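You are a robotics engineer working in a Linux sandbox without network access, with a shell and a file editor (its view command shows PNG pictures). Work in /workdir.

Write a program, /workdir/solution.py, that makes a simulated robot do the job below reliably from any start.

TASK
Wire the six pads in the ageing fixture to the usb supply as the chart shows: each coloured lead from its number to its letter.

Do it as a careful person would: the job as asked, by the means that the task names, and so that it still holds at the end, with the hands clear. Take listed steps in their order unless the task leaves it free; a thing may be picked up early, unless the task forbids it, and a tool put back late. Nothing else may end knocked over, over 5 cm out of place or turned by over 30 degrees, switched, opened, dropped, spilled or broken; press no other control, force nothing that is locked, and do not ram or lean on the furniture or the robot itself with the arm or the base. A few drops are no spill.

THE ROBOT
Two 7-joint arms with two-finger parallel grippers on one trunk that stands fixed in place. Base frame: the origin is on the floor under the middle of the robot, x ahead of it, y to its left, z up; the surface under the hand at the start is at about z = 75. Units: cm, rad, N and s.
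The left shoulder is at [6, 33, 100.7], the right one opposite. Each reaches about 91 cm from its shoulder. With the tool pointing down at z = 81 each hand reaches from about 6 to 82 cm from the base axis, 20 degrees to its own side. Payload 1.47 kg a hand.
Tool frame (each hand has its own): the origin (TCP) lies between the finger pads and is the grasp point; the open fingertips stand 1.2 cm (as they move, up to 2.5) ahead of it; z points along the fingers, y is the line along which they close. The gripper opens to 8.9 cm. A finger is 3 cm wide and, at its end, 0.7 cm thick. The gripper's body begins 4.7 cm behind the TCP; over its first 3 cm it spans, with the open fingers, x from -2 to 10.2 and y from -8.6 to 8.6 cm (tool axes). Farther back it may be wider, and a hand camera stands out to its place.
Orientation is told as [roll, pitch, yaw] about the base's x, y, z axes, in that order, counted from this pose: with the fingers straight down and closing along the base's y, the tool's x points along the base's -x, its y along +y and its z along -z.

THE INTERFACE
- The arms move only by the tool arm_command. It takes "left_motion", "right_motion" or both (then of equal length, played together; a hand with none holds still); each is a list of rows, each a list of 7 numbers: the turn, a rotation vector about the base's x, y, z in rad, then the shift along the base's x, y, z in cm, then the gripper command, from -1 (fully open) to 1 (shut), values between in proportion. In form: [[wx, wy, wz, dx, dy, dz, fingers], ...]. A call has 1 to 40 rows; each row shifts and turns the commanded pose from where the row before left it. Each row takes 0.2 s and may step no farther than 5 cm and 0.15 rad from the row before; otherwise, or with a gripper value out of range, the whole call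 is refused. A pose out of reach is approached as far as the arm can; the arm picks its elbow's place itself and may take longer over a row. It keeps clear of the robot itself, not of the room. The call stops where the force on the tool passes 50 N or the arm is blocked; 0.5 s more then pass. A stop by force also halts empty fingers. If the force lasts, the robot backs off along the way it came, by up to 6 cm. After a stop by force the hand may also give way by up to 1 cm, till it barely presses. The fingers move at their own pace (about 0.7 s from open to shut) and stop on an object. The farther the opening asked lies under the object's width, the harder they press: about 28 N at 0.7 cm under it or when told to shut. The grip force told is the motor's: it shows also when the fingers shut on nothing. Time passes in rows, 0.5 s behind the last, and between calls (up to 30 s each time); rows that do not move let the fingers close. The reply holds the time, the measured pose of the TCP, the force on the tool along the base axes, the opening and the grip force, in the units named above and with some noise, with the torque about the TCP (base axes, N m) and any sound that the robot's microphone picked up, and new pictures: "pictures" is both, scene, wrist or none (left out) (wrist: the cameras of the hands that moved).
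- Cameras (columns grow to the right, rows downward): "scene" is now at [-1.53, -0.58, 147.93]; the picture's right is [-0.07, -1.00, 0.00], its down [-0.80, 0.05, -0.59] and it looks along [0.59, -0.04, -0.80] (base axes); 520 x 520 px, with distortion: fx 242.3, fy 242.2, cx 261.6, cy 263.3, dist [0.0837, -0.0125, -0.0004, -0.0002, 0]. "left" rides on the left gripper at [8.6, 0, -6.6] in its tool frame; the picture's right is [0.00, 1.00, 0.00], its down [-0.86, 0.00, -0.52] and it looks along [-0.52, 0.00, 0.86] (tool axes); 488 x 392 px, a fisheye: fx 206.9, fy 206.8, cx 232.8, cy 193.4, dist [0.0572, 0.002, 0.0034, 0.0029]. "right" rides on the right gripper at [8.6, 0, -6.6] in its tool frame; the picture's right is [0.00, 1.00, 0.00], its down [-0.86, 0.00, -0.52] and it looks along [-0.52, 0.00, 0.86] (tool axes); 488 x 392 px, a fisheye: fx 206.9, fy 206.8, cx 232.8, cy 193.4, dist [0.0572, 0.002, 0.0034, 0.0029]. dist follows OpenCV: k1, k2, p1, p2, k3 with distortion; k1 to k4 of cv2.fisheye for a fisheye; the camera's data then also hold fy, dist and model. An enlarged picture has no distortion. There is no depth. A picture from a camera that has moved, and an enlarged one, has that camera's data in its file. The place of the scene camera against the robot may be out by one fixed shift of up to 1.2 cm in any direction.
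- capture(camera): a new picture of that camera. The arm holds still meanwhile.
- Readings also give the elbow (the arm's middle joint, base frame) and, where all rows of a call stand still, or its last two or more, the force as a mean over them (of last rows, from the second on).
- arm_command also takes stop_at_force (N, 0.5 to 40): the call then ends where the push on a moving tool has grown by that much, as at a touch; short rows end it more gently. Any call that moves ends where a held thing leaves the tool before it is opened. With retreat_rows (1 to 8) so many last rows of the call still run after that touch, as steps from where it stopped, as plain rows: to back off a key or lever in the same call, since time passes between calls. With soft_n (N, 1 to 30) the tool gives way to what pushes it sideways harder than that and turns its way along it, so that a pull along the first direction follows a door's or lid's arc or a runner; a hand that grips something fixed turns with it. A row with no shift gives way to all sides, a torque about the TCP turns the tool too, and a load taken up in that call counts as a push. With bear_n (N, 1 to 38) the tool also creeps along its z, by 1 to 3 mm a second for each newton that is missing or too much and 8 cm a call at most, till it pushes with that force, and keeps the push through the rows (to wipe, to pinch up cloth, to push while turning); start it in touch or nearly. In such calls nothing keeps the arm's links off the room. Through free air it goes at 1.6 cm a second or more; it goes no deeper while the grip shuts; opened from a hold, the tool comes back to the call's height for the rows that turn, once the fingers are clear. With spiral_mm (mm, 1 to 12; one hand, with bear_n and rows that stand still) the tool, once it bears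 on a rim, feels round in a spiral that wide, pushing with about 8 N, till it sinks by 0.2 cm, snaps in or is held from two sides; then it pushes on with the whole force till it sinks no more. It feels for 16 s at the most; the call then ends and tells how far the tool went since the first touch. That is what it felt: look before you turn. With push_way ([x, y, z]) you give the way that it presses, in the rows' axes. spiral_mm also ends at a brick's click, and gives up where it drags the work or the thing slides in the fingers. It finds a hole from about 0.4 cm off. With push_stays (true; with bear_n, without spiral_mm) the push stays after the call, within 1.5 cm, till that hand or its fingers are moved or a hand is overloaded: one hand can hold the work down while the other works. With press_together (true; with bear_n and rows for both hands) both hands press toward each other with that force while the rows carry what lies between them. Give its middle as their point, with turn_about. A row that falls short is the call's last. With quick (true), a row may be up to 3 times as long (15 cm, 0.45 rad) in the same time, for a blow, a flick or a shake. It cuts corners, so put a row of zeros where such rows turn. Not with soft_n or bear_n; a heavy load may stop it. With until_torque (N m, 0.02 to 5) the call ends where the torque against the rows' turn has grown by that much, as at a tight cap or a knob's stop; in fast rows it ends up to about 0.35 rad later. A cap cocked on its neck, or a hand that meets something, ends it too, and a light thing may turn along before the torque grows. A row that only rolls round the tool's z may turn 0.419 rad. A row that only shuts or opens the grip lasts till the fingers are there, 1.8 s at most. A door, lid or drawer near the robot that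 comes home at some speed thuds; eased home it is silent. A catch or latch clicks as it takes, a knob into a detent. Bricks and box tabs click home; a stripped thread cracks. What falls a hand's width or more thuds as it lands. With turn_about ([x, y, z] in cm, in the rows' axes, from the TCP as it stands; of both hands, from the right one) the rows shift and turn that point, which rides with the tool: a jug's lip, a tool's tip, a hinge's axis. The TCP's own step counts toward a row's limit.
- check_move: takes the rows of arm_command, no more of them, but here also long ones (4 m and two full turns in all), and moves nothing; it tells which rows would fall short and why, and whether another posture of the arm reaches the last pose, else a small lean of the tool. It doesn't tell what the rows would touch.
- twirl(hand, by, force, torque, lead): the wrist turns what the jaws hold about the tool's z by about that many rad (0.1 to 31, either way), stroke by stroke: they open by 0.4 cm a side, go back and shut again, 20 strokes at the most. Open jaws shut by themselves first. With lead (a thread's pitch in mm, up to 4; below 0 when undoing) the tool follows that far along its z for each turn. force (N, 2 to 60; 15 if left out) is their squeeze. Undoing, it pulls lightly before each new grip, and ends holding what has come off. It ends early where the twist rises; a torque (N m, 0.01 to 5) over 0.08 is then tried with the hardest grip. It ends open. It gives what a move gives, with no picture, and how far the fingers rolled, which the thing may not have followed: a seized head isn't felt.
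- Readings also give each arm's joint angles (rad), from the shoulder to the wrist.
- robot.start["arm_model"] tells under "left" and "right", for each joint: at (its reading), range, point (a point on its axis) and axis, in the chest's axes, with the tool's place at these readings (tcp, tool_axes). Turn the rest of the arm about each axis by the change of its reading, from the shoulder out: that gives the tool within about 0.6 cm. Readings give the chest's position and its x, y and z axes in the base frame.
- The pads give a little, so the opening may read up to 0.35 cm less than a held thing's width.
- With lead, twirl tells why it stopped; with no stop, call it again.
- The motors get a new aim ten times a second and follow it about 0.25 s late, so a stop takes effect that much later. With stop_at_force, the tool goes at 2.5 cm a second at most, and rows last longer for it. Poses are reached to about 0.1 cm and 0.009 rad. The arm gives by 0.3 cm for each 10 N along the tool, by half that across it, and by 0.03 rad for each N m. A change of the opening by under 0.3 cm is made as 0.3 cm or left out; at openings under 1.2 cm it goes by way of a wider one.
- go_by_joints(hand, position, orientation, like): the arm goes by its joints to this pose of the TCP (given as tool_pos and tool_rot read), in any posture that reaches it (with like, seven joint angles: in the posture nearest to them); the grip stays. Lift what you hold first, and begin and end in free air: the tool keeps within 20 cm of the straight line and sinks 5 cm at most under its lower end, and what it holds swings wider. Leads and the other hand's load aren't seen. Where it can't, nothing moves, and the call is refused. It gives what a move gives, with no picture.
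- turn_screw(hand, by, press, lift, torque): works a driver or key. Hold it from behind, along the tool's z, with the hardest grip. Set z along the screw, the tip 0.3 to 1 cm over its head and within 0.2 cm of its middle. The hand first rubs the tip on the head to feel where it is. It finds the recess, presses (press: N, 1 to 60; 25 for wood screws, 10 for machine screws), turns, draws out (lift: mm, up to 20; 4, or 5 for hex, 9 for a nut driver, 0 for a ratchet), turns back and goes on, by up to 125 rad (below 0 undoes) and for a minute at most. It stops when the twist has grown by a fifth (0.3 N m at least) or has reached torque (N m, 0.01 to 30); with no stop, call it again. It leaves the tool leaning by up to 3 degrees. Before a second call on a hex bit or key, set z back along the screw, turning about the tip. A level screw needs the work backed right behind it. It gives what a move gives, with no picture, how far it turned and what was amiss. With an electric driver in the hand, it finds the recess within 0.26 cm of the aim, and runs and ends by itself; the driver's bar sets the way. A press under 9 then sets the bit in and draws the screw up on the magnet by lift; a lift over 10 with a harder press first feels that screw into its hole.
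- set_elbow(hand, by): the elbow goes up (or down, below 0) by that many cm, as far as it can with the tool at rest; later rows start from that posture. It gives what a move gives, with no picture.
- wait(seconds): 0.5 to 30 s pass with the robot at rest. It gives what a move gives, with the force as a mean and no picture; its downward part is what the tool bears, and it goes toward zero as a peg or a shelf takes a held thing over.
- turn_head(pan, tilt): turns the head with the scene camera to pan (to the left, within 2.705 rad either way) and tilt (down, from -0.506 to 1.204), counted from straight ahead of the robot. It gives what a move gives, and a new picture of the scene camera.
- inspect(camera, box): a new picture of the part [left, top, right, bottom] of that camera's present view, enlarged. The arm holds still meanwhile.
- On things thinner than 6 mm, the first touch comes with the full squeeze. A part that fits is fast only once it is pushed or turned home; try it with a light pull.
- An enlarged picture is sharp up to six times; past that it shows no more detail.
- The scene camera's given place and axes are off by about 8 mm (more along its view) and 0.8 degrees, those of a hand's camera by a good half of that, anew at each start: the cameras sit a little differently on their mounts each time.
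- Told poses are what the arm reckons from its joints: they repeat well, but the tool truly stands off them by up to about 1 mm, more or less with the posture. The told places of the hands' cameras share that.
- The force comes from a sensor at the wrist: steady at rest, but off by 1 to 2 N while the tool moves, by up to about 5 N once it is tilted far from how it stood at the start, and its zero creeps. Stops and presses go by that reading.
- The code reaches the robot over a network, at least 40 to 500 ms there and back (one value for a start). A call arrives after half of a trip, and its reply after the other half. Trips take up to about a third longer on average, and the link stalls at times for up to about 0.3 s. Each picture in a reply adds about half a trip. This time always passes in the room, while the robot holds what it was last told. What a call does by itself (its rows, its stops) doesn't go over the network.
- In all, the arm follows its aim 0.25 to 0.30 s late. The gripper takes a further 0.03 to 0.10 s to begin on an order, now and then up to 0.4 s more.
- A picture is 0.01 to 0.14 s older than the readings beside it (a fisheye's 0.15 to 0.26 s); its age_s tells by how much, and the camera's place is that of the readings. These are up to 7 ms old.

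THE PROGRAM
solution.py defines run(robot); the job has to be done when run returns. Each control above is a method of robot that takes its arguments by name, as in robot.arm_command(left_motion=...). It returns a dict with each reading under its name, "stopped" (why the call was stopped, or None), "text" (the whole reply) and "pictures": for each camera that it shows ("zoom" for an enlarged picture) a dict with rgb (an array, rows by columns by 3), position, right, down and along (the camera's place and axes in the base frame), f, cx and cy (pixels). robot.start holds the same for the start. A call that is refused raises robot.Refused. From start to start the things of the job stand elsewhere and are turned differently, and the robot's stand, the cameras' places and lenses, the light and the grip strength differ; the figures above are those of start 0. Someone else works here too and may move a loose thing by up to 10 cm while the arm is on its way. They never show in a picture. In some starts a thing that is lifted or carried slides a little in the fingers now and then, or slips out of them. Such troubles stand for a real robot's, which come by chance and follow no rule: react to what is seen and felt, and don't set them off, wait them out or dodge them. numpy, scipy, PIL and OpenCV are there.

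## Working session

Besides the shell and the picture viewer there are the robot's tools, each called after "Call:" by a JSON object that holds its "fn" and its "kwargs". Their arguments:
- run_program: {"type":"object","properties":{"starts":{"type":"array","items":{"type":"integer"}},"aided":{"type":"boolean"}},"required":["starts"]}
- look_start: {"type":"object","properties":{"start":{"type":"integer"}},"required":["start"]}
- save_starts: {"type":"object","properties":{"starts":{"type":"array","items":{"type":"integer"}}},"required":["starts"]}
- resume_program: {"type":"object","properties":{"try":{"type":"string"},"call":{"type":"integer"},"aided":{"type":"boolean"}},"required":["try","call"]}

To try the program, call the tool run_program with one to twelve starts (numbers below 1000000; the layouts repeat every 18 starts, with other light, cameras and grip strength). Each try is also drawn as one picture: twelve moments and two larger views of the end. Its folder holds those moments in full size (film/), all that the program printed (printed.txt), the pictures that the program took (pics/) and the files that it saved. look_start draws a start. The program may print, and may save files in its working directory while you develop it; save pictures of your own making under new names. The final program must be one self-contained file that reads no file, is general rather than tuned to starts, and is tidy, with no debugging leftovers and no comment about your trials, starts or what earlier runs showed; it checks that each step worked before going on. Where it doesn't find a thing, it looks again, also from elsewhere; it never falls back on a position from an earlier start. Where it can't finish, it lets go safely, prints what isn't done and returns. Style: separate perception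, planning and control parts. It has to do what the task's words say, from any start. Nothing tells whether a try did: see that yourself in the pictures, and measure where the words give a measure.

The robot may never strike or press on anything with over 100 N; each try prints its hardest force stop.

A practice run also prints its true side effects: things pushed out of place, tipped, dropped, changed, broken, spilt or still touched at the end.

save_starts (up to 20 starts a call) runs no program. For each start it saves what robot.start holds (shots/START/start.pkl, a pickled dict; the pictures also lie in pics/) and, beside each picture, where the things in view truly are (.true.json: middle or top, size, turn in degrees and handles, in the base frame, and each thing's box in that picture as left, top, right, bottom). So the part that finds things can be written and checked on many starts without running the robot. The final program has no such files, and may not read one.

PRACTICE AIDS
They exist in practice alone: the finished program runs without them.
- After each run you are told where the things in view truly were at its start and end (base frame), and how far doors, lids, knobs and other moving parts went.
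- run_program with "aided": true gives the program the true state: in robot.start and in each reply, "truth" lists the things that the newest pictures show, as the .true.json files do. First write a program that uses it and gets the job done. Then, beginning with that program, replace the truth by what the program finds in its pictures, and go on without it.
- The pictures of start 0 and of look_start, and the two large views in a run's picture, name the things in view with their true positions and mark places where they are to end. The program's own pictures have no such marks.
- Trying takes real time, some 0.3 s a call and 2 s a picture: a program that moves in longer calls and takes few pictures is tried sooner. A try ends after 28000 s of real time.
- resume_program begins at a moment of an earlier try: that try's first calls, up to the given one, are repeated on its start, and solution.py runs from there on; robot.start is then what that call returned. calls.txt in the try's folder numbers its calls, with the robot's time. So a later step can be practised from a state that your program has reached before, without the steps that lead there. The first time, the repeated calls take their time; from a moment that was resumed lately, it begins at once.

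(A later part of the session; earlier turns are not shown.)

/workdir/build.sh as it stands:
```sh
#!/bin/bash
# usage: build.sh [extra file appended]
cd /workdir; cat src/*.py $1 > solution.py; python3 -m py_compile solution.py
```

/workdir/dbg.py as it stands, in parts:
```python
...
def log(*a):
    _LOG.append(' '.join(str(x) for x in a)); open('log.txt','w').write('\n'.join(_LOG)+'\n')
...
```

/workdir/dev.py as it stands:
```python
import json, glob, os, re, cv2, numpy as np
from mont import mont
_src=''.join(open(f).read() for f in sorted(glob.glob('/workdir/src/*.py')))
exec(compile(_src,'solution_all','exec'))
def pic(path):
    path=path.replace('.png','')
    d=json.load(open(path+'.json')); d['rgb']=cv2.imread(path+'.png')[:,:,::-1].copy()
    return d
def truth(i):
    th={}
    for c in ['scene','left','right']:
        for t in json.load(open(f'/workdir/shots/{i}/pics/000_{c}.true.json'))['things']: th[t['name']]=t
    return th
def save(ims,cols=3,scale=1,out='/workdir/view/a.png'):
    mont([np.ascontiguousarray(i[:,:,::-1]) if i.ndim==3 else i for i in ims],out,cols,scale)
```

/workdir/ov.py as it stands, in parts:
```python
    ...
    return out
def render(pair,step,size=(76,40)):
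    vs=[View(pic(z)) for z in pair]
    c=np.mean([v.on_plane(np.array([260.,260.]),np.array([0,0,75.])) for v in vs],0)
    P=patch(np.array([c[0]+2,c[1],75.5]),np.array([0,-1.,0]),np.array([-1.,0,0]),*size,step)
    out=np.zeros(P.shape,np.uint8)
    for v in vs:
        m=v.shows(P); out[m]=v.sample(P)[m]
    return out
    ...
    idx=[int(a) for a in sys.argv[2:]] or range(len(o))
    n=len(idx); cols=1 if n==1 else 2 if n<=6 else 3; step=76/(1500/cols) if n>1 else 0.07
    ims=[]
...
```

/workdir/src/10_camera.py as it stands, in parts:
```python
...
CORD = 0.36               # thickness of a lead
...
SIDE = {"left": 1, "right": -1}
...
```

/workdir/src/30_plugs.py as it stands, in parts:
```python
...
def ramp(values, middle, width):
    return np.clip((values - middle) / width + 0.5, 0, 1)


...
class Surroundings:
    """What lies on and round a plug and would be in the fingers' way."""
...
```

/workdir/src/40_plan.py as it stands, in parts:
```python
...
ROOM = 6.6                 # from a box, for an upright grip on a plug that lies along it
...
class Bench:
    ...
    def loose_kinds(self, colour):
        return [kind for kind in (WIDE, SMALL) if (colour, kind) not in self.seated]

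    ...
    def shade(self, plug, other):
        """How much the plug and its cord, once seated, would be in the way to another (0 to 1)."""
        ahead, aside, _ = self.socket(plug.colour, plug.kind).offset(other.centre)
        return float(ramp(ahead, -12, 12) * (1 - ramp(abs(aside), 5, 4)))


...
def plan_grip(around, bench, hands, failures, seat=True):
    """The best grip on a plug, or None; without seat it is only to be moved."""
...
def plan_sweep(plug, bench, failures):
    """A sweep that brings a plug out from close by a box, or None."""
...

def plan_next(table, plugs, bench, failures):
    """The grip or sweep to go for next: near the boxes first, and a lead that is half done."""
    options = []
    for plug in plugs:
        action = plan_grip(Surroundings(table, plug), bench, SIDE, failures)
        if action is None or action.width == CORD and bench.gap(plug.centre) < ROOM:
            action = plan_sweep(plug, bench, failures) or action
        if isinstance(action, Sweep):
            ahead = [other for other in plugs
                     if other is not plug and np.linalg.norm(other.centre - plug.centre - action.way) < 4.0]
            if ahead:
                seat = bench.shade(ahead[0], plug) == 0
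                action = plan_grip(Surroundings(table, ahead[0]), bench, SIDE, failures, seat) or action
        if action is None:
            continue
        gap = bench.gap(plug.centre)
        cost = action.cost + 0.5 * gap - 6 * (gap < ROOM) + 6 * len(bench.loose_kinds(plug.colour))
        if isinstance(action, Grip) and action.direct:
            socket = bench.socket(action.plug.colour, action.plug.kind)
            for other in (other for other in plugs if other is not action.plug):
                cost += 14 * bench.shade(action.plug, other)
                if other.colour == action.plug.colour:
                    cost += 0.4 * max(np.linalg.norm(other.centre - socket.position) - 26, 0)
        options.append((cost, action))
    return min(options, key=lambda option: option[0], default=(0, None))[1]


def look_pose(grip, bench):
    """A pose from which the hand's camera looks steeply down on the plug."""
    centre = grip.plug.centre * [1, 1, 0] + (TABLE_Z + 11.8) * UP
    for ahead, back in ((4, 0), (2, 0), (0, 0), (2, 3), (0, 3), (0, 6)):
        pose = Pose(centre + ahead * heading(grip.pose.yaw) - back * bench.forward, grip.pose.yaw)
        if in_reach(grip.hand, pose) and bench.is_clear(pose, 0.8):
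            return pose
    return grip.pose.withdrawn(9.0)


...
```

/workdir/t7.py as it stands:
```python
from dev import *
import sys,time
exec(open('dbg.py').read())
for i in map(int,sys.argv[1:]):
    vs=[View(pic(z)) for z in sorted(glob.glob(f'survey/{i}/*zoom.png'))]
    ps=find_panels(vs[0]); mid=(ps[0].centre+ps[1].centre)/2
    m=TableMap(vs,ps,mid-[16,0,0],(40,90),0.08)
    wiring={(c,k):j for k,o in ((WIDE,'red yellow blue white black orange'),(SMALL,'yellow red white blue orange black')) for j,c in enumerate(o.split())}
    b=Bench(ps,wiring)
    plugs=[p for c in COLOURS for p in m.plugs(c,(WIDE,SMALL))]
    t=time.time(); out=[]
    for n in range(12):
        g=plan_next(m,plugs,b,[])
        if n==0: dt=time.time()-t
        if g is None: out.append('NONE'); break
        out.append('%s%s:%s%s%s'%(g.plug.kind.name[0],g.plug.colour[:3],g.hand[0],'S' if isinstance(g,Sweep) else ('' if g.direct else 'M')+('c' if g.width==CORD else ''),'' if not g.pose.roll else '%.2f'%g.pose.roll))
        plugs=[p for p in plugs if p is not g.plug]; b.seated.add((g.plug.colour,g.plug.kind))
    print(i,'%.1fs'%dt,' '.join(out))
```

View /workdir/view/a.png

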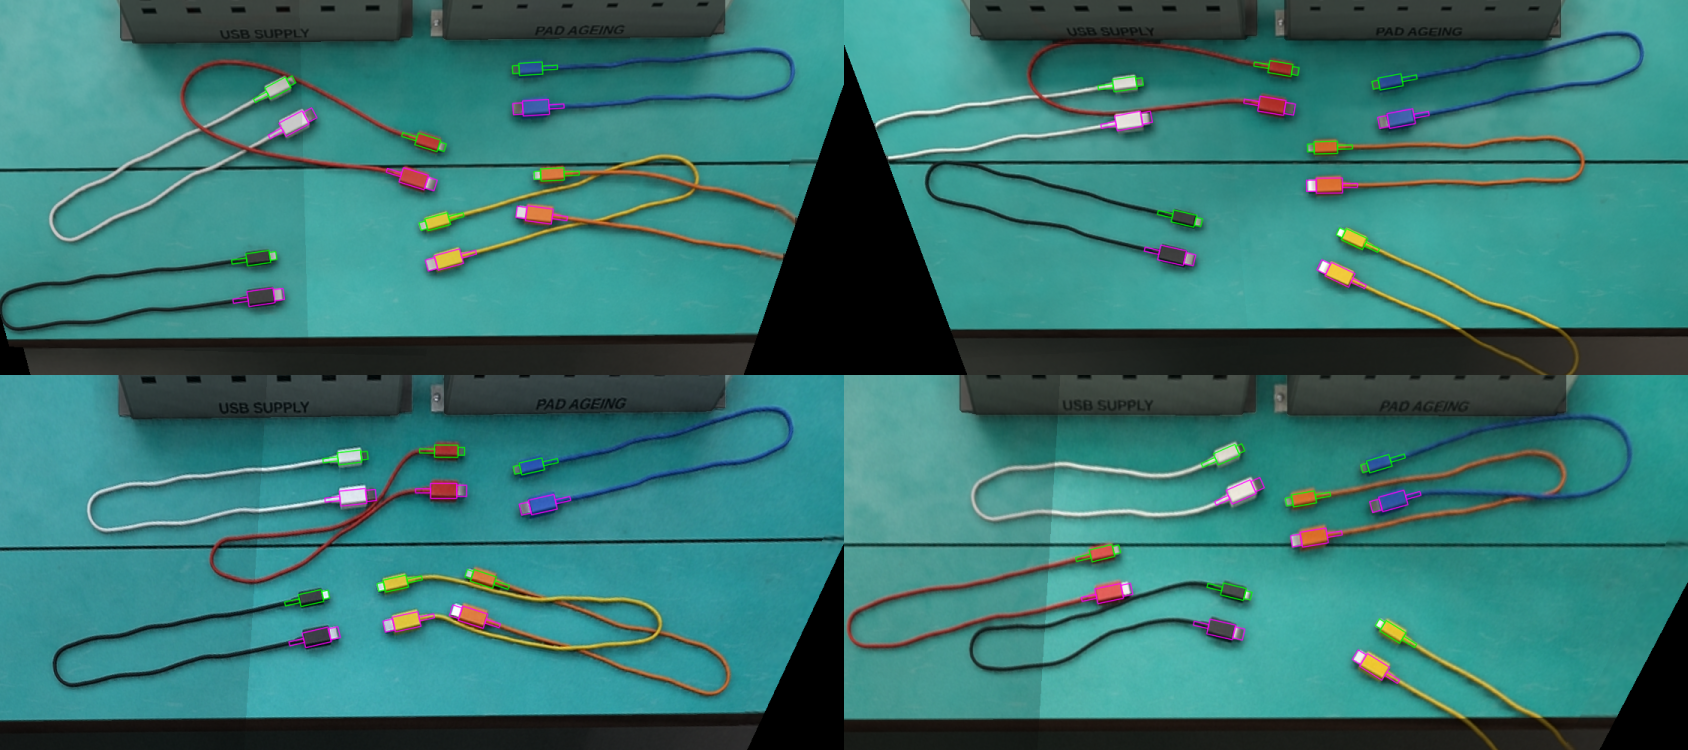

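```bash
cd /workdir && python3 - <<'E'
s=open('src/40_plan.py').read()
s=s.replace('''        return float(ramp(ahead, -12, 12) * (1 - ramp(abs(aside), 5, 4)))''','''        return float((0.8 * ramp(ahead, -7.5, 2) + 0.2 * ramp(ahead, -14, 6)) * (1 - ramp(abs(aside), 5, 2)))''')
a=s.index('def plan_next'); b=s.index('def look_pose')
s=s[:a]+'''def plan_next(table, plugs, bench, failures):
    """The grip or sweep to go for next: near the boxes first, and a lead that is half done."""
    def shade(plug):
        return sum(bench.shade(plug, other) for other in plugs if other is not plug)

    def grip_on(plug, in_the_way):
        return plan_grip(Surroundings(table, plug), bench, SIDE, failures, not in_the_way or shade(plug) < 0.6)

    options = []
    for plug in plugs:
        gap = bench.gap(plug.centre)
        action = grip_on(plug, gap < ROOM)
        if gap < ROOM and (action is None or action.width == CORD):
            action = plan_sweep(plug, bench, failures) or action
        if isinstance(action, Sweep):
            ahead = [other for other in plugs
                     if other is not plug and np.linalg.norm(other.centre - plug.centre - action.way) < 4.0]
            action = ahead and grip_on(ahead[0], True) or action
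        if action is None:
            continue
        cost = action.cost + 0.5 * gap - 8 * (gap < ROOM) + 6 * len(bench.loose_kinds(plug.colour))
        if isinstance(action, Grip) and action.direct:
            socket = bench.socket(action.plug.colour, action.plug.kind)
            cost += 16 * shade(action.plug) + sum(
                0.4 * max(np.linalg.norm(twin.centre - socket.position) - 26, 0)
                for twin in plugs if twin is not action.plug and twin.colour == action.plug.colour)
        options.append((cost, action))
    return min(options, key=lambda option: option[0], default=(0, None))[1]


'''+s[b:]
open('src/40_plan.py','w').write(s)
s=open('t7.py').read()
s=s.replace("        plugs=[p for p in plugs if p is not g.plug]; b.seated.add((g.plug.colour,g.plug.kind))","        plugs=[p for p in plugs if p is not g.plug]\n        if isinstance(g,Grip) and g.direct: b.seated.add((g.plug.colour,g.plug.kind))")
open('t7.py','w').write(s)
E
./build.sh dbg.py && python3 t7.py 0 2 3 4 6 8 15 17
```

```text
0 1.0s sblu:r-0.17 swhi:r0.17 wblu:rM sred:r wred:l wwhi:l sora:r wora:l syel:r wyel:l wbla:r sbla:r
2 1.1s wwhi:rM swhi:rS0.50 wblu:l sblu:rS0.50 sora:r wora:r wred:l sred:r syel:r wyel:l wbla:r sbla:r
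3 0.9s sblu:r-0.17 wwhi:rM0.09 swhi:rS0.50 wblu:l sred:r wred:l wora:l sora:r wbla:r sbla:r syel:l wyel:l
4 1.1s wwhi:rM swhi:rS0.50 sblu:r-0.17 wblu:l sora:r wora:l wred:l sred:r wbla:r sbla:r syel:l wyel:l
6 1.0s wwhi:l swhi:rS0.50 sblu:lM-0.17 wblu:l sora:r wora:l wred:l sred:r syel:l wyel:l wbla:r sbla:r
8 0.9s sred:rM0.17 swhi:rM0.17 sblu:lM-0.17 wred:l sora:r wora:l wblu:l wwhi:l syel:l wyel:l wbla:r sbla:r
15 1.0s wblu:lM sblu:rS0.50 swhi:r0.17 wwhi:r sred:r wred:l syel:l wyel:l sora:r wora:l wbla:r sbla:r
17 1.0s wwhi:r swhi:rS0.50 sblu:lM-0.17 wblu:l sred:r wred:l sora:r wora:l syel:l wyel:l wbla:r sbla:r
```

Call:
{"fn": "run_program", "kwargs": {"starts": [0,3,8,15]}}

```text
start 0: the program ran to its end; ended at 1111 s after 433 calls; force stops 0; side effects: none; picture: runs/018_start0/film.png
truly, at the start (base frame, cm): red test lead middle [50.3, 7.9, 75.2]; wide red plug middle [52.2, -7.4, 75.4], turned -168.0 degrees; small red plug middle [56.3, -6.5, 75.4], turned -168.0 degrees; yellow test lead middle [35.0, -20.1, 75.2]; wide yellow plug middle [37.8, -4.8, 75.4], turned -18.0 degrees; small yellow plug middle [41.8, -6.1, 75.4], turned -18.0 degrees; blue test lead middle [57.2, -34.3, 75.2]; wide blue plug middle [54.6, -19.9, 75.4], turned 18.0 degrees; small blue plug middle [58.6, -18.6, 75.4], turned 18.0 degrees; white test lead middle [53.9, 22.0, 75.2]; wide white plug middle [54.0, 6.5, 75.4], turned -172.0 degrees; small white plug middle [58.2, 7.1, 75.4], turned -172.0 degrees; black test lead middle [37.7, 21.1, 75.2]; wide black plug middle [39.7, 5.7, 75.4], turned -165.0 degrees; small black plug middle [43.8, 6.8, 75.4], turned -165.0 degrees; orange test lead middle [40.1, -28.9, 75.2]
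truly, at the end (base frame, cm): red test lead middle [53.4, -7.1, 76.7]; wide red plug middle [45.8, -15.3, 76.0], turned 96.0 degrees; small red plug middle [62.1, -15.7, 79.2], turned -91.0 degrees; yellow test lead middle [35.1, -20.0, 75.2]; wide yellow plug middle [37.8, -4.8, 75.4], turned -18.0 degrees; small yellow plug middle [41.8, -6.0, 75.4], turned -18.0 degrees; blue test lead middle [54.8, -7.6, 77.0]; wide blue plug middle [62.1, 12.7, 79.2], turned -89.0 degrees; small blue plug middle [62.1, -24.8, 79.2], turned -90.0 degrees; white test lead middle [49.2, -4.9, 78.0]; wide white plug middle [62.1, 8.2, 79.2], turned -90.0 degrees; small white plug middle [62.1, -20.3, 79.2], turned -90.0 degrees; black test lead middle [37.7, 21.1, 75.2]; wide black plug middle [39.7, 5.7, 75.4], turned -165.0 degrees; small black plug middle [43.7, 6.8, 75.4], turned -164.0 degrees; orange test lead middle [52.2, -12.1, 78.5]
seated 7 actions 15 probes 11 sounds ['pop']

start 3: the program ran to its end; ended at 1154 s after 474 calls; force stops 20, the hardest at 58 N; side effects: none; picture: runs/018_start3/film.png
truly, at the start (base frame, cm): red test lead middle [34.7, 18.9, 75.3]; wide red plug middle [41.4, 5.3, 75.4], turned -146.0 degrees; small red plug middle [44.9, 7.7, 75.4], turned -146.0 degrees; yellow test lead middle [39.3, -29.7, 75.2]; wide yellow plug middle [32.1, -16.0, 75.4], turned 20.0 degrees; small yellow plug middle [36.1, -14.6, 75.4], turned 20.0 degrees; blue test lead middle [52.6, -21.6, 75.2]; wide blue plug middle [50.8, -6.9, 75.4], turned 13.0 degrees; small blue plug middle [54.9, -5.9, 75.4], turned 13.0 degrees; white test lead middle [54.8, 22.5, 75.2]; wide white plug middle [51.9, 7.3, 75.4], turned 177.0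 degrees; small white plug middle [56.1, 7.0, 75.4], turned 177.0 degrees; black test lead middle [44.0, 28.2, 75.2]; wide black plug middle [33.9, 16.4, 75.4], turned 147.0 degrees; small black plug middle [37.4, 14.1, 75.4], turned 147.0 degrees; orange test lead middle [38.2, -22.5, 75.3]
truly, at the end (base frame, cm): red test lead middle [48.1, 5.3, 78.4]; wide red plug middle [57.1, 21.8, 79.2], turned -90.0 degrees; small red plug middle [57.1, -15.8, 79.2], turned -91.0 degrees; yellow test lead middle [39.3, -29.7, 75.2]; wide yellow plug middle [32.1, -16.0, 75.4], turned 20.0 degrees; small yellow plug middle [36.2, -14.5, 75.4], turned 19.0 degrees; blue test lead middle [50.8, -6.0, 76.5]; wide blue plug middle [57.1, 12.8, 79.2], turned -90.0 degrees; small blue plug middle [57.1, -24.7, 79.2], turned -91.0 degrees; white test lead middle [52.5, -1.7, 76.8]; wide white plug middle [57.1, 8.2, 79.2], turned -90.0 degrees; small white plug middle [57.1, -20.2, 79.2], turned -91.0 degrees; black test lead middle [44.3, 27.6, 75.2]; wide black plug middle [36.6, 14.2, 75.4], turned 156.0 degrees; small black plug middle [38.1, 13.6, 75.4], turned 153.0 degrees; orange test lead middle [48.8, -15.2, 76.8]
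seated 8 actions 35 probes 14 sounds []

start 8: the program ran to its end; ended at 1145 s after 580 calls; force stops 0; side effects: none; picture: runs/018_start8/film.png
truly, at the start (base frame, cm): red test lead middle [54.3, 18.0, 75.3]; wide red plug middle [51.0, 3.3, 75.4], turned 169.0 degrees; small red plug middle [55.1, 2.5, 75.4], turned 169.0 degrees; yellow test lead middle [28.2, -18.6, 74.9]; wide yellow plug middle [32.6, -3.8, 75.4], turned -24.0 degrees; small yellow plug middle [36.5, -5.5, 75.4], turned -24.0 degrees; blue test lead middle [54.9, -24.9, 75.2]; wide blue plug middle [49.5, -10.4, 75.4], turned 12.0 degrees; small blue plug middle [53.6, -9.5, 75.4], turned 12.0 degrees; white test lead middle [49.2, 34.3, 75.2]; wide white plug middle [49.2, 18.8, 75.4], turned -172.0 degrees; small white plug middle [53.4, 19.3, 75.4], turned -172.0 degrees; black test lead middle [40.6, 28.4, 75.2]; wide black plug middle [34.7, 14.1, 75.4], turned 166.0 degrees; small black plug middle [38.8, 13.0, 75.4], turned 166.0 degrees; orange test lead middle [45.0, -17.9, 75.2]
truly, at the end (base frame, cm): red test lead middle [50.5, 13.5, 78.4]; wide red plug middle [57.0, 31.5, 79.2], turned 97.0 degrees; small red plug middle [42.9, -2.8, 76.9], turned 7.0 degrees; yellow test lead middle [43.8, 13.3, 76.5]; wide yellow plug middle [57.1, 27.2, 79.2], turned -90.0 degrees; small yellow plug middle [55.8, -3.8, 75.6], turned -118.0 degrees; blue test lead middle [49.5, 3.5, 76.9]; wide blue plug middle [57.1, 22.8, 79.2], turned -90.0 degrees; small blue plug middle [57.1, -14.8, 79.2], turned -90.0 degrees; white test lead middle [50.3, 6.7, 77.0]; wide white plug middle [57.1, 18.2, 79.2], turned -89.0 degrees; small white plug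 middle [57.1, -10.0, 79.2], turned -98.0 degrees; black test lead middle [45.7, 23.0, 75.9]; wide black plug middle [57.1, 13.7, 79.2], turned -91.0 degrees; small black plug middle [41.9, 8.2, 75.4], turned 170.0 degrees; orange test lead middle [50.2, 0.1, 77.2]
seated 9 actions 19 probes 47 sounds ['pop']

start 15: the program ran to its end; ended at 1135 s after 535 calls; force stops 0; side effects: none; picture: runs/018_start15/film.png
truly, at the start (base frame, cm): red test lead middle [50.3, 8.5, 75.3]; wide red plug middle [43.5, -5.1, 75.4], turned 161.0 degrees; small red plug middle [47.4, -6.5, 75.4], turned 161.0 degrees; yellow test lead middle [41.0, -22.9, 75.2]; wide yellow plug middle [34.9, -8.6, 75.4], turned 16.0 degrees; small yellow plug middle [39.0, -7.6, 75.4], turned 16.0 degrees; blue test lead middle [54.1, -33.0, 75.2]; wide blue plug middle [50.9, -17.9, 75.4], turned 4.0 degrees; small blue plug middle [55.1, -17.6, 75.4], turned 4.0 degrees; white test lead middle [44.5, 22.2, 75.2]; wide white plug middle [49.5, 7.5, 75.4], turned -153.0 degrees; small white plug middle [53.3, 9.4, 75.4], turned -153.0 degrees; black test lead middle [31.5, 26.6, 75.2]; wide black plug middle [31.1, 11.1, 75.4], turned -174.0 degrees; small black plug middle [35.3, 11.5, 75.4], turned -174.0 degrees; orange test lead middle [39.6, -34.1, 75.3]
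truly, at the end (base frame, cm): red test lead middle [53.4, 4.8, 76.4]; wide red plug middle [57.1, 21.8, 79.2], turned -90.0 degrees; small red plug middle [57.1, -15.7, 79.2], turned -91.0 degrees; yellow test lead middle [43.7, 2.5, 76.6]; wide yellow plug middle [57.1, 17.3, 79.2], turned -90.0 degrees; small yellow plug middle [57.1, -11.2, 79.2], turned -90.0 degrees; blue test lead middle [50.9, -8.2, 76.4]; wide blue plug middle [57.1, 12.8, 79.2], turned -89.0 degrees; small blue plug middle [57.1, -24.8, 79.2], turned -90.0 degrees; white test lead middle [45.4, 17.7, 75.9]; wide white plug middle [57.1, 8.2, 79.2], turned -90.0 degrees; small white plug middle [45.5, 17.3, 75.8], turned 83.0 degrees; black test lead middle [31.5, 26.6, 75.2]; wide black plug middle [31.1, 11.1, 75.4], turned -174.0 degrees; small black plug middle [35.3, 11.5, 75.4], turned -174.0 degrees; orange test lead middle [45.5, -16.8, 76.9]
seated 9 actions 23 probes 10 sounds []
```

```bash
cd /workdir; cat > sm.py <<'E'
import sys,re
def summarize(run,lo=0,hi=99):
    L=open(f'runs/{run}/log.txt').read().split('\n'); acts=[]
    for l in L:
        if re.match(r'\d+ seated',l): acts.append([l])
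        elif acts: acts[-1].append(l)
    for i,a in enumerate(acts):
        if not lo<=i<=hi: continue
        h=a[0].split(); plan=next((l[7:] for l in a if l.startswith('  plan')),None)
        d=(plan or ' '.join(h[5:])); d=re.sub(r' cost\S+| \[\]$|entry\[ ?-?0\. +-?0\. +-?0\.\]|entry$| lean0.00| esc0.0| w1\.[36]| off-0\.[567]|direct |deg','',d); d=re.sub(r'SWEEP \[.*','SWEEP',d); d=re.sub(r' +',' ',d)
        o=[]; last=None
        for l in a[1:]:
            w=l.split()
            if not w: continue
            if w[0]=='close' and not plan: o.append('close:'+l[8:60])
            elif w[0]=='down' and abs(float(w[1]))>0.1: o.append('dn'+w[1])
            elif w[0] in('grip','high'): o.append(w[0][0]+l.split(' w ')[1].split()[0])
            elif w[0]=='touch': o.append('t'+w[1]+('' if w[2]=='True' else '!'))
            elif w[0]=='probe': o.append('p')
            elif w[0]=='bear':
                if 'snap' in l: o.append('S'+w[1])
                elif w[1]=='24': o.append('JAM')
                elif w[1]=='-2.5': o.append(re.sub(r' +',' ',l[l.index('['):l.index(']')+1]))
            elif w[0]=='carried' and 'stopped' in l: o.append('SNAG'+re.search(r'F (\[.*?\])',l).group(1))
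            elif w[0]=='carried' and float(l.split(' w ')[1].split()[0])<0.2: o.append('LOST')
            elif w[0]=='laid': v=eval(re.search(r'\[.*?\]',l).group(0)); o.append('laid(%.0f %.0f %.2f)'%(v[0],v[1],v[2]-77.55))
            elif w[0]=='!!': o.append('!!'+l[l.index('['):][:34])
            elif w[0] in('OUT','toppled','swept','entry'): o.append(' '.join(w[:3 if w[0]=='OUT' else 1]))
            elif w[0].startswith('*'): o.append(l.strip())
        s=' '.join(o); s=re.sub(r'(p )(p )+',lambda m:'p*%d '%(len(m.group(0))//2),s)
        print(i,h[0],'%s+%s'%(h[2],h[4]),d,'=>',s)
if __name__=='__main__':
    summarize(sys.argv[1],*map(int,sys.argv[2:]))
E
for s in 0 3; do echo "== $s"; python3 sm.py 018_start$s; done
```

```text
== 0
0 58 0+12 small white (58.1 7.1) -82 s1.38 | r MOVE yaw-82 lean0.17  => g1.37 laid(46 -0 0.31)
1 111 0+12 small blue (58.5 -18.3) 108 s1.33 | r MOVE yaw-252 lean-0.17  => g1.37 laid(51 -22 0.32)
2 158 0+12 small red (56.3 -6.6) -78 s1.38 | r w1.3 yaw-78  => g1.31 t0.08 p S19 [0.7 0.04 0.04]
3 217 1+11 small blue (50.3 -20.8) 126 s1.38 | r w1.3 yaw-234 entry[-3.6 -0. 0.4] => g1.31 t0.27 p S19 [ 0.65 -0.02 -0.01]
4 284 2+10 wide blue (54.5 -19.8) 107 s1.38 | r MOVE yaw-253 esc2.5 entry[-2.2 0. 0.4] => g1.63 laid(51 -14 0.14)
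5 340 2+10 wide blue (50.7 -13.9) 111 s1.35 | l w1.6 yaw111 esc2.5  => g1.63 t0.09 p S19 [ 0.88 0.03 -0.02]
6 410 3+9 small orange (45.7 -14.2) 76 s1.43 | r w1.3 yaw-284  => g1.31 t0.39 p S19 [ 0.67 -0.02 0.04]
7 483 4+8 wide orange (41.7 -13.6) 84 s1.38 | l w1.6 yaw84  => g1.63 t0.15 p S19 [ 0.93 0. -0.01]
8 544 5+7 wide red (52.4 -7.9) -70 s1.12 | r MOVE off1.2 yaw-70 esc2.5 entry[0. 3. 0.9] => g1.63 laid(47 -10 0.53)
9 587 5+7 wide white (54.3 6.0) -57 s1.18 | r w1.6 yaw-57 esc2.5 entry[ 3.6 -0. 0.4] => dn0.15 g1.63 t0.06 p S19 [0.92 0.05 0.03]
10 646 6+6 small white (47.2 0.9) -103 s1.41 | r w1.3 yaw-103 entry[2.2 0. 0.4] => dn0.19 g1.31 t0.18 p S22 [0.69 0.02 0.06]
11 723 7+5 wide red (49.3 -10.6) -76 s1.14 | l w1.6 yaw284 esc2.5 entry[2.2 0. 0.4] => dn0.17 g1.63 !!['pop'] None t0.23 p JAM t0.21 laid(50 -17 0.44) OUT white small
12 848 6+6 wide red (50.2 -17.1) -132 s1.28 | l w1.6 yaw228 entry[ 3.6 -0. 0.4] => g1.73 t0.26 p JAM t0.17 p JAM laid(45 -17 0.26)
13 1007 6+6 wide red (45.8 -15.3) -178 s1.28 | l w1.6 off-0.9 yaw182  => g1.84 h1.84
14 1040 6+6 small white (45.8 2.5) -73 s1.39 | r w1.3 yaw-73  => g1.31 t0.10 p S19 [ 0.67 0.02 -0.01]
== 3
0 60 0+12 small blue (54.9 -5.8) 103 s1.35 | r w1.3 yaw-257 lean-0.17  => g1.37 t0.17 p*3 S22 [ 0.66 -0.11 0.14]
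1 162 1+11 wide white (52.0 7.3) -93 s1.36 | r MOVE yaw-93  => g1.65 laid(48 1 0.20)
2 204 1+11 small white (56.3 6.8) -101 s1.16 | r SWEEP => dn0.71
3 227 1+11 small white (56.3 6.7) -103 s1.19 | r SWEEP => dn0.72
4 252 1+11 small white (56.3 6.7) -103 s1.18 | r SWEEP => dn0.37 swept
5 285 1+11 small white (55.5 6.5) -107 s1.19 | r SWEEP => dn0.45 swept
6 314 1+11 small white (54.6 6.4) -109 s1.16 | r SWEEP => swept
7 345 1+11 wide blue (50.7 -7.1) 103 s1.38 | l w1.6 yaw103  => g1.65 t0.01 p S19 [0.91 0.12 0.01]
8 411 2+10 small white (50.0 6.3) -124 s1.07 | r w1.3 off-1.4 yaw-124 entry[0. 1.6 0.8] => dn0.18 g1.32 t-0.07 p S19 [ 0.67 -0.05 0.18]
9 481 3+9 wide white (47.5 -0.7) -77 s1.36 | r w1.6 yaw-77  => dn0.18 g1.65 t0.24 p S19 [ 0.89 -0.04 0.01]
10 534 4+8 small red (45.1 7.6) -56 s1.38 | r w1.3 yaw-56 entry[-0. -1.6 0.8] => g1.32 t0.00 p*5 S19 [ 0.66 -0. 0.02]
11 620 5+7 small black (60.2 -7.6) 180 s0.54 | r SWEEP => !![] stopped in row 6 (right hand):  dn1.63 !![] stopped in row 6 (right hand): 
12 644 5+7 small black (60.2 -7.6) 180 s0.53 | r SWEEP => !![] stopped in row 15 (right hand):
13 657 5+7 small black (60.2 -7.6) 180 s0.54 | r SWEEP => 
14 669 5+7 small black (60.2 -7.6) -180 s0.54 | r SWEEP => !![] stopped in row 7 (right hand):  dn1.45
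15 693 5+7 small black (60.2 -7.6) 180 s0.54 | r SWEEP => !![] stopped in row 15 (right hand):
16 706 5+7 small black (60.2 -7.6) 180 s0.53 | r SWEEP => !![] stopped in row 15 (right hand):
17 718 5+7 small black (60.2 -7.6) 180 s0.53 | r SWEEP => !![] stopped in row 6 (right hand):  dn1.47
18 743 5+7 small black (60.2 -7.6) 180 s0.54 | r SWEEP => !![] stopped in row 15 (right hand):
19 755 5+7 small black (60.2 -7.6) -180 s0.55 | r SWEEP => !![] stopped in row 15 (right hand):
20 767 5+7 small black (60.2 -7.6) 180 s0.54 | r SWEEP => !![] stopped in row 6 (right hand):  !![] stopped in row 4 (right hand):  dn1.33
21 792 5+7 small black (60.2 -7.6) 180 s0.54 | r SWEEP => !![] stopped in row 15 (right hand):
22 804 5+7 small black (60.2 -7.6) 180 s0.53 | r SWEEP => !![] stopped in row 15 (right hand):
23 816 5+7 wide red (41.2 4.8) -35 s1.34 | l w1.6 yaw-35  => g1.65 t0.27 p S19 [ 0.9 0.05 -0.03]
24 875 6+6 small black (60.2 -7.6) 180 s0.52 | r SWEEP => !![] stopped in row 7 (right hand):  dn1.60
25 899 6+6 small black (60.2 -7.6) 180 s0.51 | r SWEEP => !![] stopped in row 15 (right hand):
26 911 6+6 small black (60.2 -7.6) 180 s0.51 | r SWEEP => 
27 923 6+6 small black (60.2 -7.6) 180 s0.52 | r SWEEP => !![] stopped in row 7 (right hand):  dn1.38
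28 947 6+6 small black (60.2 -7.6) -180 s0.51 | r SWEEP => !![] stopped in row 15 (right hand):
29 959 6+6 small black (60.2 -7.6) 180 s0.51 | r SWEEP => !![] stopped in row 15 (right hand):
30 971 6+6 small black (60.2 -7.6) 180 s0.51 | r SWEEP => !![] stopped in row 2 (right hand):  dn1.12
31 996 6+6 small black (60.2 -7.6) 180 s0.52 | r SWEEP => !![] stopped in row 15 (right hand):
32 1008 6+6 small black (60.2 -7.6) 180 s0.52 | r SWEEP => !![] stopped in row 15 (right hand):
33 1020 6+6 wide orange (35.3 -7.8) 93 s1.35 | l w1.6 yaw93  => g1.65 t0.04 p S19 [ 0.93 0.04 -0.01]
34 1076 7+5 small orange (40.0 -6.9) 117 s1.43 | r w1.3 yaw-243 entry[2.2 0. 0.4] => g1.29 t0.15 p S19 [ 0.63 -0.01 0.09]
```

```bash
cd /workdir && for s in 8 15; do echo "== $s"; python3 sm.py 018_start$s; done
```

```text
== 8
0 45 0+11 small blue (53.8 -9.3) 102 s1.37 | l MOVE off0.5 yaw102 lean-0.17  => dn0.20 g1.37 laid(39 -12 0.48)
1 90 0+11 small red (55.0 2.4) -101 s1.40 | r MOVE off-1.8 yaw-101 lean0.17  => g1.37 laid(46 6 0.31)
2 127 0+11 small white (53.2 19.4) -82 s1.20 | l w1.3 yaw278 lean0.17 esc2.5 entry[-2.2 0. 0.4] => dn-0.12 g1.37 SNAG[0.2, 0.1, -0.1] laid(45 15 0.10)
3 177 0+11 wide orange (42.3 -2.7) 92 s1.33 | l w1.6 yaw92  => g1.65 t-0.13 p S19 [0.91 0.11 0.04]
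4 226 1+10 wide white (48.8 18.7) -71 s1.34 | l w1.6 yaw289 entry[ 0. -1.6 0.9] => g1.65 t-0.11 p S19 [ 0.94 -0.05 0.03]
5 289 2+9 small white (43.1 14.0) -144 s1.41 | r w1.3 yaw-144 entry[-0. -1.6 0.8] => g1.29 t0.37 p S19 [ 0.67 0.03 -0.03]
6 350 3+8 small orange (46.1 -2.0) 105 s1.46 | r w1.3 yaw-255 entry[0. 3. 0.8] => dn0.20 g1.32 t0.23 p*11 S19 [ 0.65 -0.02 -0.43]
7 476 4+7 wide blue (49.8 -10.2) 103 s1.16 | l w1.6 off-0.9 yaw103 esc2.5 entry[-0. 1.6 0.9] => g1.65 t-0.08 p S19 [ 0.88 -0.05 0.05]
8 543 5+5 small blue (37.2 -10.1) -170 s1.36 | r w1.3 yaw-170  => g1.29 t0.30 p S19 [ 0.65 -0.01 0.01]
9 593 6+5 small red (49.7 -6.7) -137 s1.13 | r w1.3 yaw-137 entry[-2.2 -0. 0.4] => dn0.22 g0.31
10 624 6+5 wide black (34.7 14.0) -104 s1.26 | r w1.6 yaw-104  => g1.65 t0.26 p S19 [ 0.91 -0.01 0.04]
11 678 7+4 small yellow (36.4 -5.4) 66 s1.40 | l w1.3 yaw66  => g1.32 t-0.18 p*10 S19 [ 0.69 0.09 -0.05]
12 778 8+3 wide yellow (32.4 -3.5) 55 s1.36 | l w1.6 yaw55  => g1.65 t-0.09 p S20 [0.89 0.04 0.1 ]
13 840 9+2 wide red (49.7 3.7) -117 s1.15 | l w1.6 off-1.2 yaw243 esc2.5 entry[-0. 1.6 0.9] => g1.65 t-0.03 p*5 S19 [ 0.91 -0.11 -0.18]
14 926 10+1 small red (53.6 -0.1) -118 s1.24 | l SWEEP => dn-0.27 swept
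15 949 10+1 small red (50.2 0.3) -114 s1.29 | r MOVE off1.1 yaw-114 esc2.5 entry[0. 1.6 0.8] => entry
16 966 10+1 small red (50.2 0.2) -115 s1.22 | r w1.3 off-1.1 yaw-115 esc2.5 entry[-0. 1.6 0.8] => entry
17 984 10+1 small red (50.2 0.1) -116 s1.26 | r MOVE off1.0 yaw-116 esc2.5 entry[-0. 1.6 0.8] => entry
18 1001 10+1 small red (50.3 0.2) -116 s1.17 | r w1.3 off-1.1 yaw-116 esc2.5 entry[-3.6 0. 0.4] => !!['pop'] None dn0.29 g1.29 t-0.82 p t1.07 p*13 laid(44 -1 1.33) OUT yellow small
== 15
0 48 0+12 wide blue (50.9 -17.8) 94 s1.37 | l MOVE yaw94  => g1.65 laid(47 -13 0.18)
1 94 0+12 small blue (55.2 -17.4) 98 s1.51 | r SWEEP => dn0.37 swept
2 123 0+12 small white (53.4 9.3) -63 s1.39 | r MOVE yaw-63 lean0.17 esc2.5 entry[-0. -1.6 0.8] => g1.35 laid(40 3 0.30)
3 170 0+12 small blue (51.2 -16.7) 108 s1.37 | r w1.3 yaw-252  => dn-0.11 g1.29 t0.09 p S19 [ 0.64 0.01 -0.05]
4 229 1+11 wide blue (47.0 -12.6) 92 s1.35 | l w1.6 yaw92 entry[-0. -1.6 0.9] => g1.65 t0.17 p S19 [0.9 0.03 0.02]
5 294 2+10 wide white (49.5 7.4) -62 s1.25 | r w1.6 yaw-62 esc2.5 entry[-0. -1.6 0.9] => dn0.51
6 324 2+10 small red (47.5 -6.7) -108 s1.41 | r w1.3 yaw-108 entry[-0. 1.6 0.8] => dn0.16 g1.32 t0.18 p S19 [0.66 0.01 0.05]
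7 377 3+9 wide red (43.4 -5.3) -88 s1.35 | l w1.6 yaw272 entry[-0. -1.6 0.9] => g1.65 t0.39 p*2 S20 [ 0.85 -0.01 0.45]
8 459 4+8 wide white (49.8 6.7) -50 s1.20 | r w1.6 off-0.9 yaw-50 esc2.5 entry[-0. -1.6 0.9] => dn0.16 g1.65 t0.15 p S20 [ 0.91 -0.04 0.11]
9 519 5+7 small white (43.4 20.1) 156 s1.39 | r w1.3 yaw-204 entry[ 2.2 -0. 0.4] => g1.53 h0.81 toppled
10 566 5+7 small white (43.9 19.7) 160 s1.40 | r w1.3 off-1.0 yaw-200 entry[2.2 0. 0.4] => g1.47 h0.81 toppled
11 605 5+7 small white (44.0 18.8) 164 s1.39 | r w1.3 off-1.4 yaw-196  => g1.53 h0.81 toppled
12 642 5+7 small white (44.3 18.8) 165 s1.39 | r w1.3 off-1.4 yaw-195  => g1.47 h0.81 toppled
13 684 5+7 small white (44.5 18.1) 168 s1.40 | r w1.3 yaw-192  => g1.53 h0.84 toppled
14 720 5+7 small white (44.7 18.2) 168 s1.33 | r MOVE off-2.1 yaw-192 entry[ 3.6 -0. 0.4] => g0.81 toppled
15 755 5+7 small white (44.8 17.6) 171 s1.39 | r w1.3 off-1.4 yaw-189  => g1.53 h0.81 toppled
16 793 5+7 small white (44.9 17.8) 171 s1.32 | r w1.3 off-1.4 yaw-189  => g1.47 h0.81 toppled
17 832 5+7 small white (45.1 17.2) 175 s1.37 | l MOVE off1.1 yaw175  => g1.53 h0.81 toppled
18 865 5+7 small white (45.2 17.5) 174 s1.28 | l MOVE off-2.1 yaw174  => g1.47 h0.81 toppled
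19 907 5+7 small yellow (38.9 -7.5) 106 s1.41 | l w1.3 yaw106  => g1.32 t0.09 p S19 [ 0.69 0.03 -0.03]
20 958 6+6 wide yellow (34.9 -8.6) 106 s1.37 | l w1.6 yaw106  => g1.65 t0.16 p S19 [ 0.9 0.05 -0.04]
21 1015 7+5 small orange (45.5 -18.7) 95 s1.44 | r w1.3 yaw-265  => g1.29 t0.12 p S19 [0.66 0.01 0. ]
22 1073 8+4 wide orange (39.8 -8.7) 73 s1.37 | l w1.6 yaw73 entry[ 0. -1.6 0.9] => dn0.14 g1.65 t0.18 p S20 [0.91 0.02 0.06]
```

```bash
cd /workdir && sed -i 's/def render(pair,step,size=(76,40))/def render(pair,step,size=(66,33))/; s/step=76\/(1500/step=66\/(1500/; s/c\[0\]+2,c\[1\]/c[0]+4,c[1]/' ov.py && python3 ov.py 018_start0 2 3 6 8 9 10 11 12 13
```

```text
16
```

View /workdir/view/a.png

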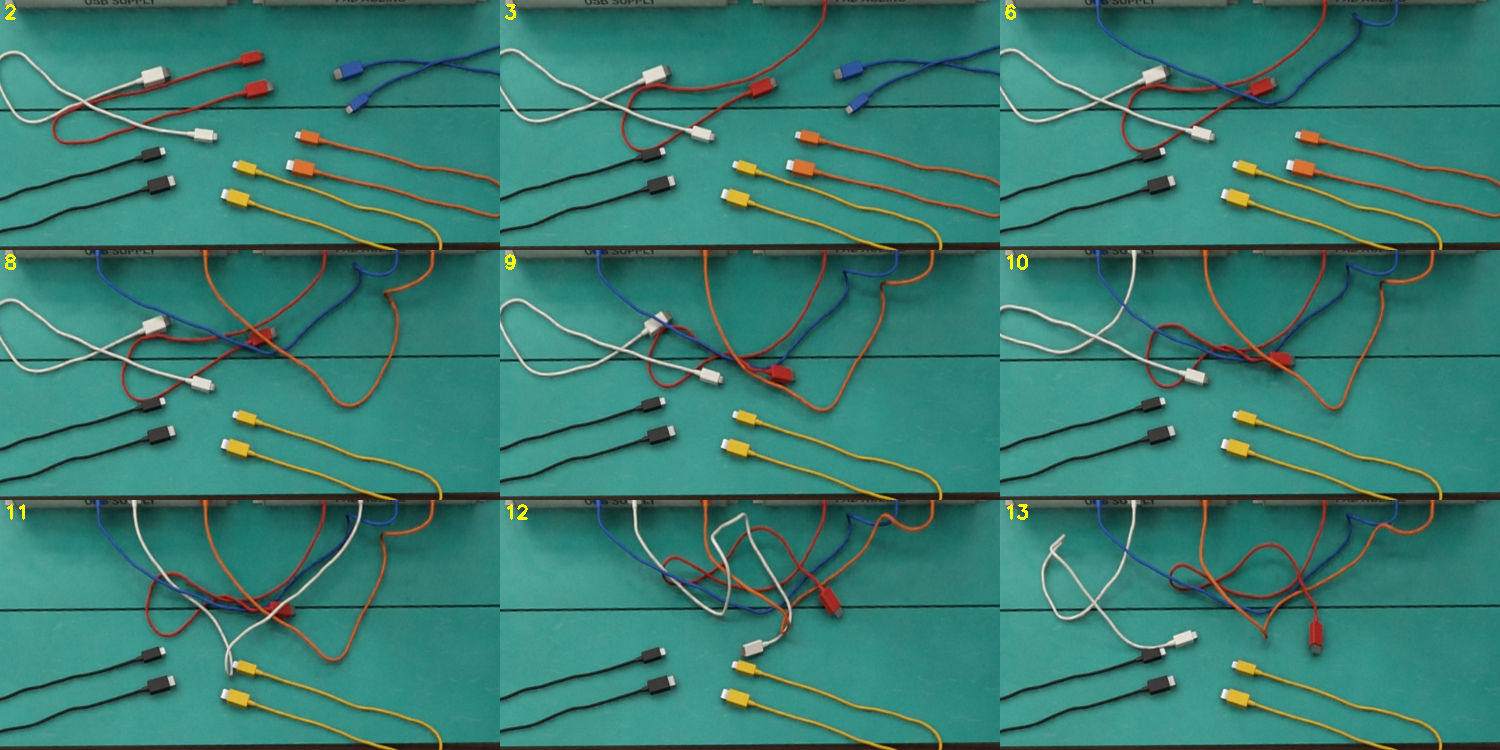

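```bash
cd /workdir && cat > probes.py <<'E'
import re,sys,glob,numpy as np
rows=[]
for f in sum((glob.glob(f'runs/{r}_*/log.txt') for r in sys.argv[1:]),[]):
    cur=[]
    for l in open(f):
        if re.match(r'\d+ seated',l): cur=[]; kind=l.split()[5]
        v=[np.array(x.split(),float) for x in re.findall(r'\[([-\d. e]+)\]',l)]
        if l.startswith('  probe'): pre=v[0]
        if l.startswith('  bear 10'): cur.append((pre,v[0],v[1]))
        if l.startswith('  bear -2.5'):
            for pre,at,F in cur: rows.append((kind,*(pre-v[0])[1:],*(at-v[0])[1:],at[0],*F))
for k in('small','wide'):
    print(k)
    R=np.array([r[1:] for r in rows if r[0]==k]); R=R[np.argsort(R[:,4])]
    R=R[(abs(R[:,0])<0.3)&(abs(R[:,1])<0.4)]
    print(' | '.join('%.2f %.2f>%.2f %.2f d%.2f'%tuple(r[:5]) for r in R)); print(R[:,5:].mean(0),R[:,5:].std(0))
E
python3 probes.py 018; python3 ov.py 018_start15 5 7 8 9 14 19
```

```text
small
-0.02 0.22>-0.07 0.27 d-0.01 | 0.02 0.26>0.08 0.31 d-0.01 | 0.02 0.26>0.12 0.34 d-0.01 | -0.07 0.31>-0.08 0.36 d-0.01 | 0.07 0.06>0.12 0.17 d0.00 | -0.27 0.07>-0.22 0.10 d0.00 | 0.14 0.21>0.13 0.27 d0.01 | -0.17 0.24>-0.17 0.33 d0.01 | -0.25 0.29>-0.31 0.39 d0.02 | 0.12 0.07>0.11 0.10 d0.02 | -0.12 0.08>-0.03 0.14 d0.02 | -0.16 -0.05>-0.17 0.05 d0.03 | -0.24 -0.20>-0.16 -0.09 d0.04 | 0.13 -0.12>0.11 -0.17 d0.05 | -0.02 0.04>-0.03 -0.01 d0.08 | -0.09 -0.16>-0.10 -0.04 d0.08 | 0.13 -0.03>0.07 0.03 d0.08 | -0.07 -0.09>-0.07 -0.07 d0.09 | 0.01 -0.12>0.00 -0.09 d0.09 | 0.00 0.08>-0.02 0.02 d0.10 | 0.06 0.08>0.03 0.00 d0.10 | -0.03 -0.17>0.00 0.00 d0.10 | -0.06 0.03>-0.06 -0.01 d0.11 | -0.04 -0.02>-0.03 -0.01 d0.11 | 0.01 -0.06>-0.02 -0.02 d0.11 | 0.03 0.01>0.07 0.02 d0.11 | 0.05 -0.03>0.08 -0.02 d0.11 | -0.06 0.02>-0.04 0.01 d0.12 | -0.01 -0.24>-0.03 0.00 d0.12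 | -0.07 0.00>0.01 -0.01 d0.12 | -0.05 0.09>-0.08 -0.03 d0.12 | -0.03 0.04>-0.06 0.02 d0.13 | -0.03 0.09>0.00 -0.02 d0.13 | 0.07 -0.14>0.04 -0.03 d0.15 | 0.05 0.02>0.00 0.01 d0.23
[-8.00571429  0.38571429  0.45142857] [1.58437782 0.9704617  1.73013153]
wide
0.01 0.20>0.00 0.23 d0.01 | 0.29 0.20>0.28 0.27 d0.01 | 0.06 0.25>0.02 0.27 d0.02 | 0.05 -0.38>0.03 -0.31 d0.03 | -0.06 0.06>-0.02 0.00 d0.16 | 0.12 -0.01>0.08 -0.04 d0.16 | 0.09 0.03>0.01 -0.04 d0.18 | 0.02 -0.02>0.01 0.01 d0.18 | 0.01 0.02>0.02 0.02 d0.19 | -0.08 0.09>-0.07 0.02 d0.19 | 0.04 0.07>0.03 -0.01 d0.19 | -0.04 -0.05>0.00 -0.10 d0.20 | 0.03 0.04>0.02 0.01 d0.20 | 0.11 -0.01>0.02 -0.01 d0.21 | -0.17 0.07>-0.08 0.01 d0.21 | 0.05 -0.17>0.01 -0.03 d0.22 | 0.00 0.04>0.00 -0.01 d0.22 | -0.02 -0.06>-0.02 -0.04 d0.22 | 0.01 -0.06>-0.02 -0.06 d0.23 | -0.07 -0.04>0.00 -0.01 d0.24 | -0.12 -0.03>-0.06 0.02 d0.25
[-5.9        -0.21904762 -0.93809524] [2.12916259 0.70008098 1.4882    ]
24
```

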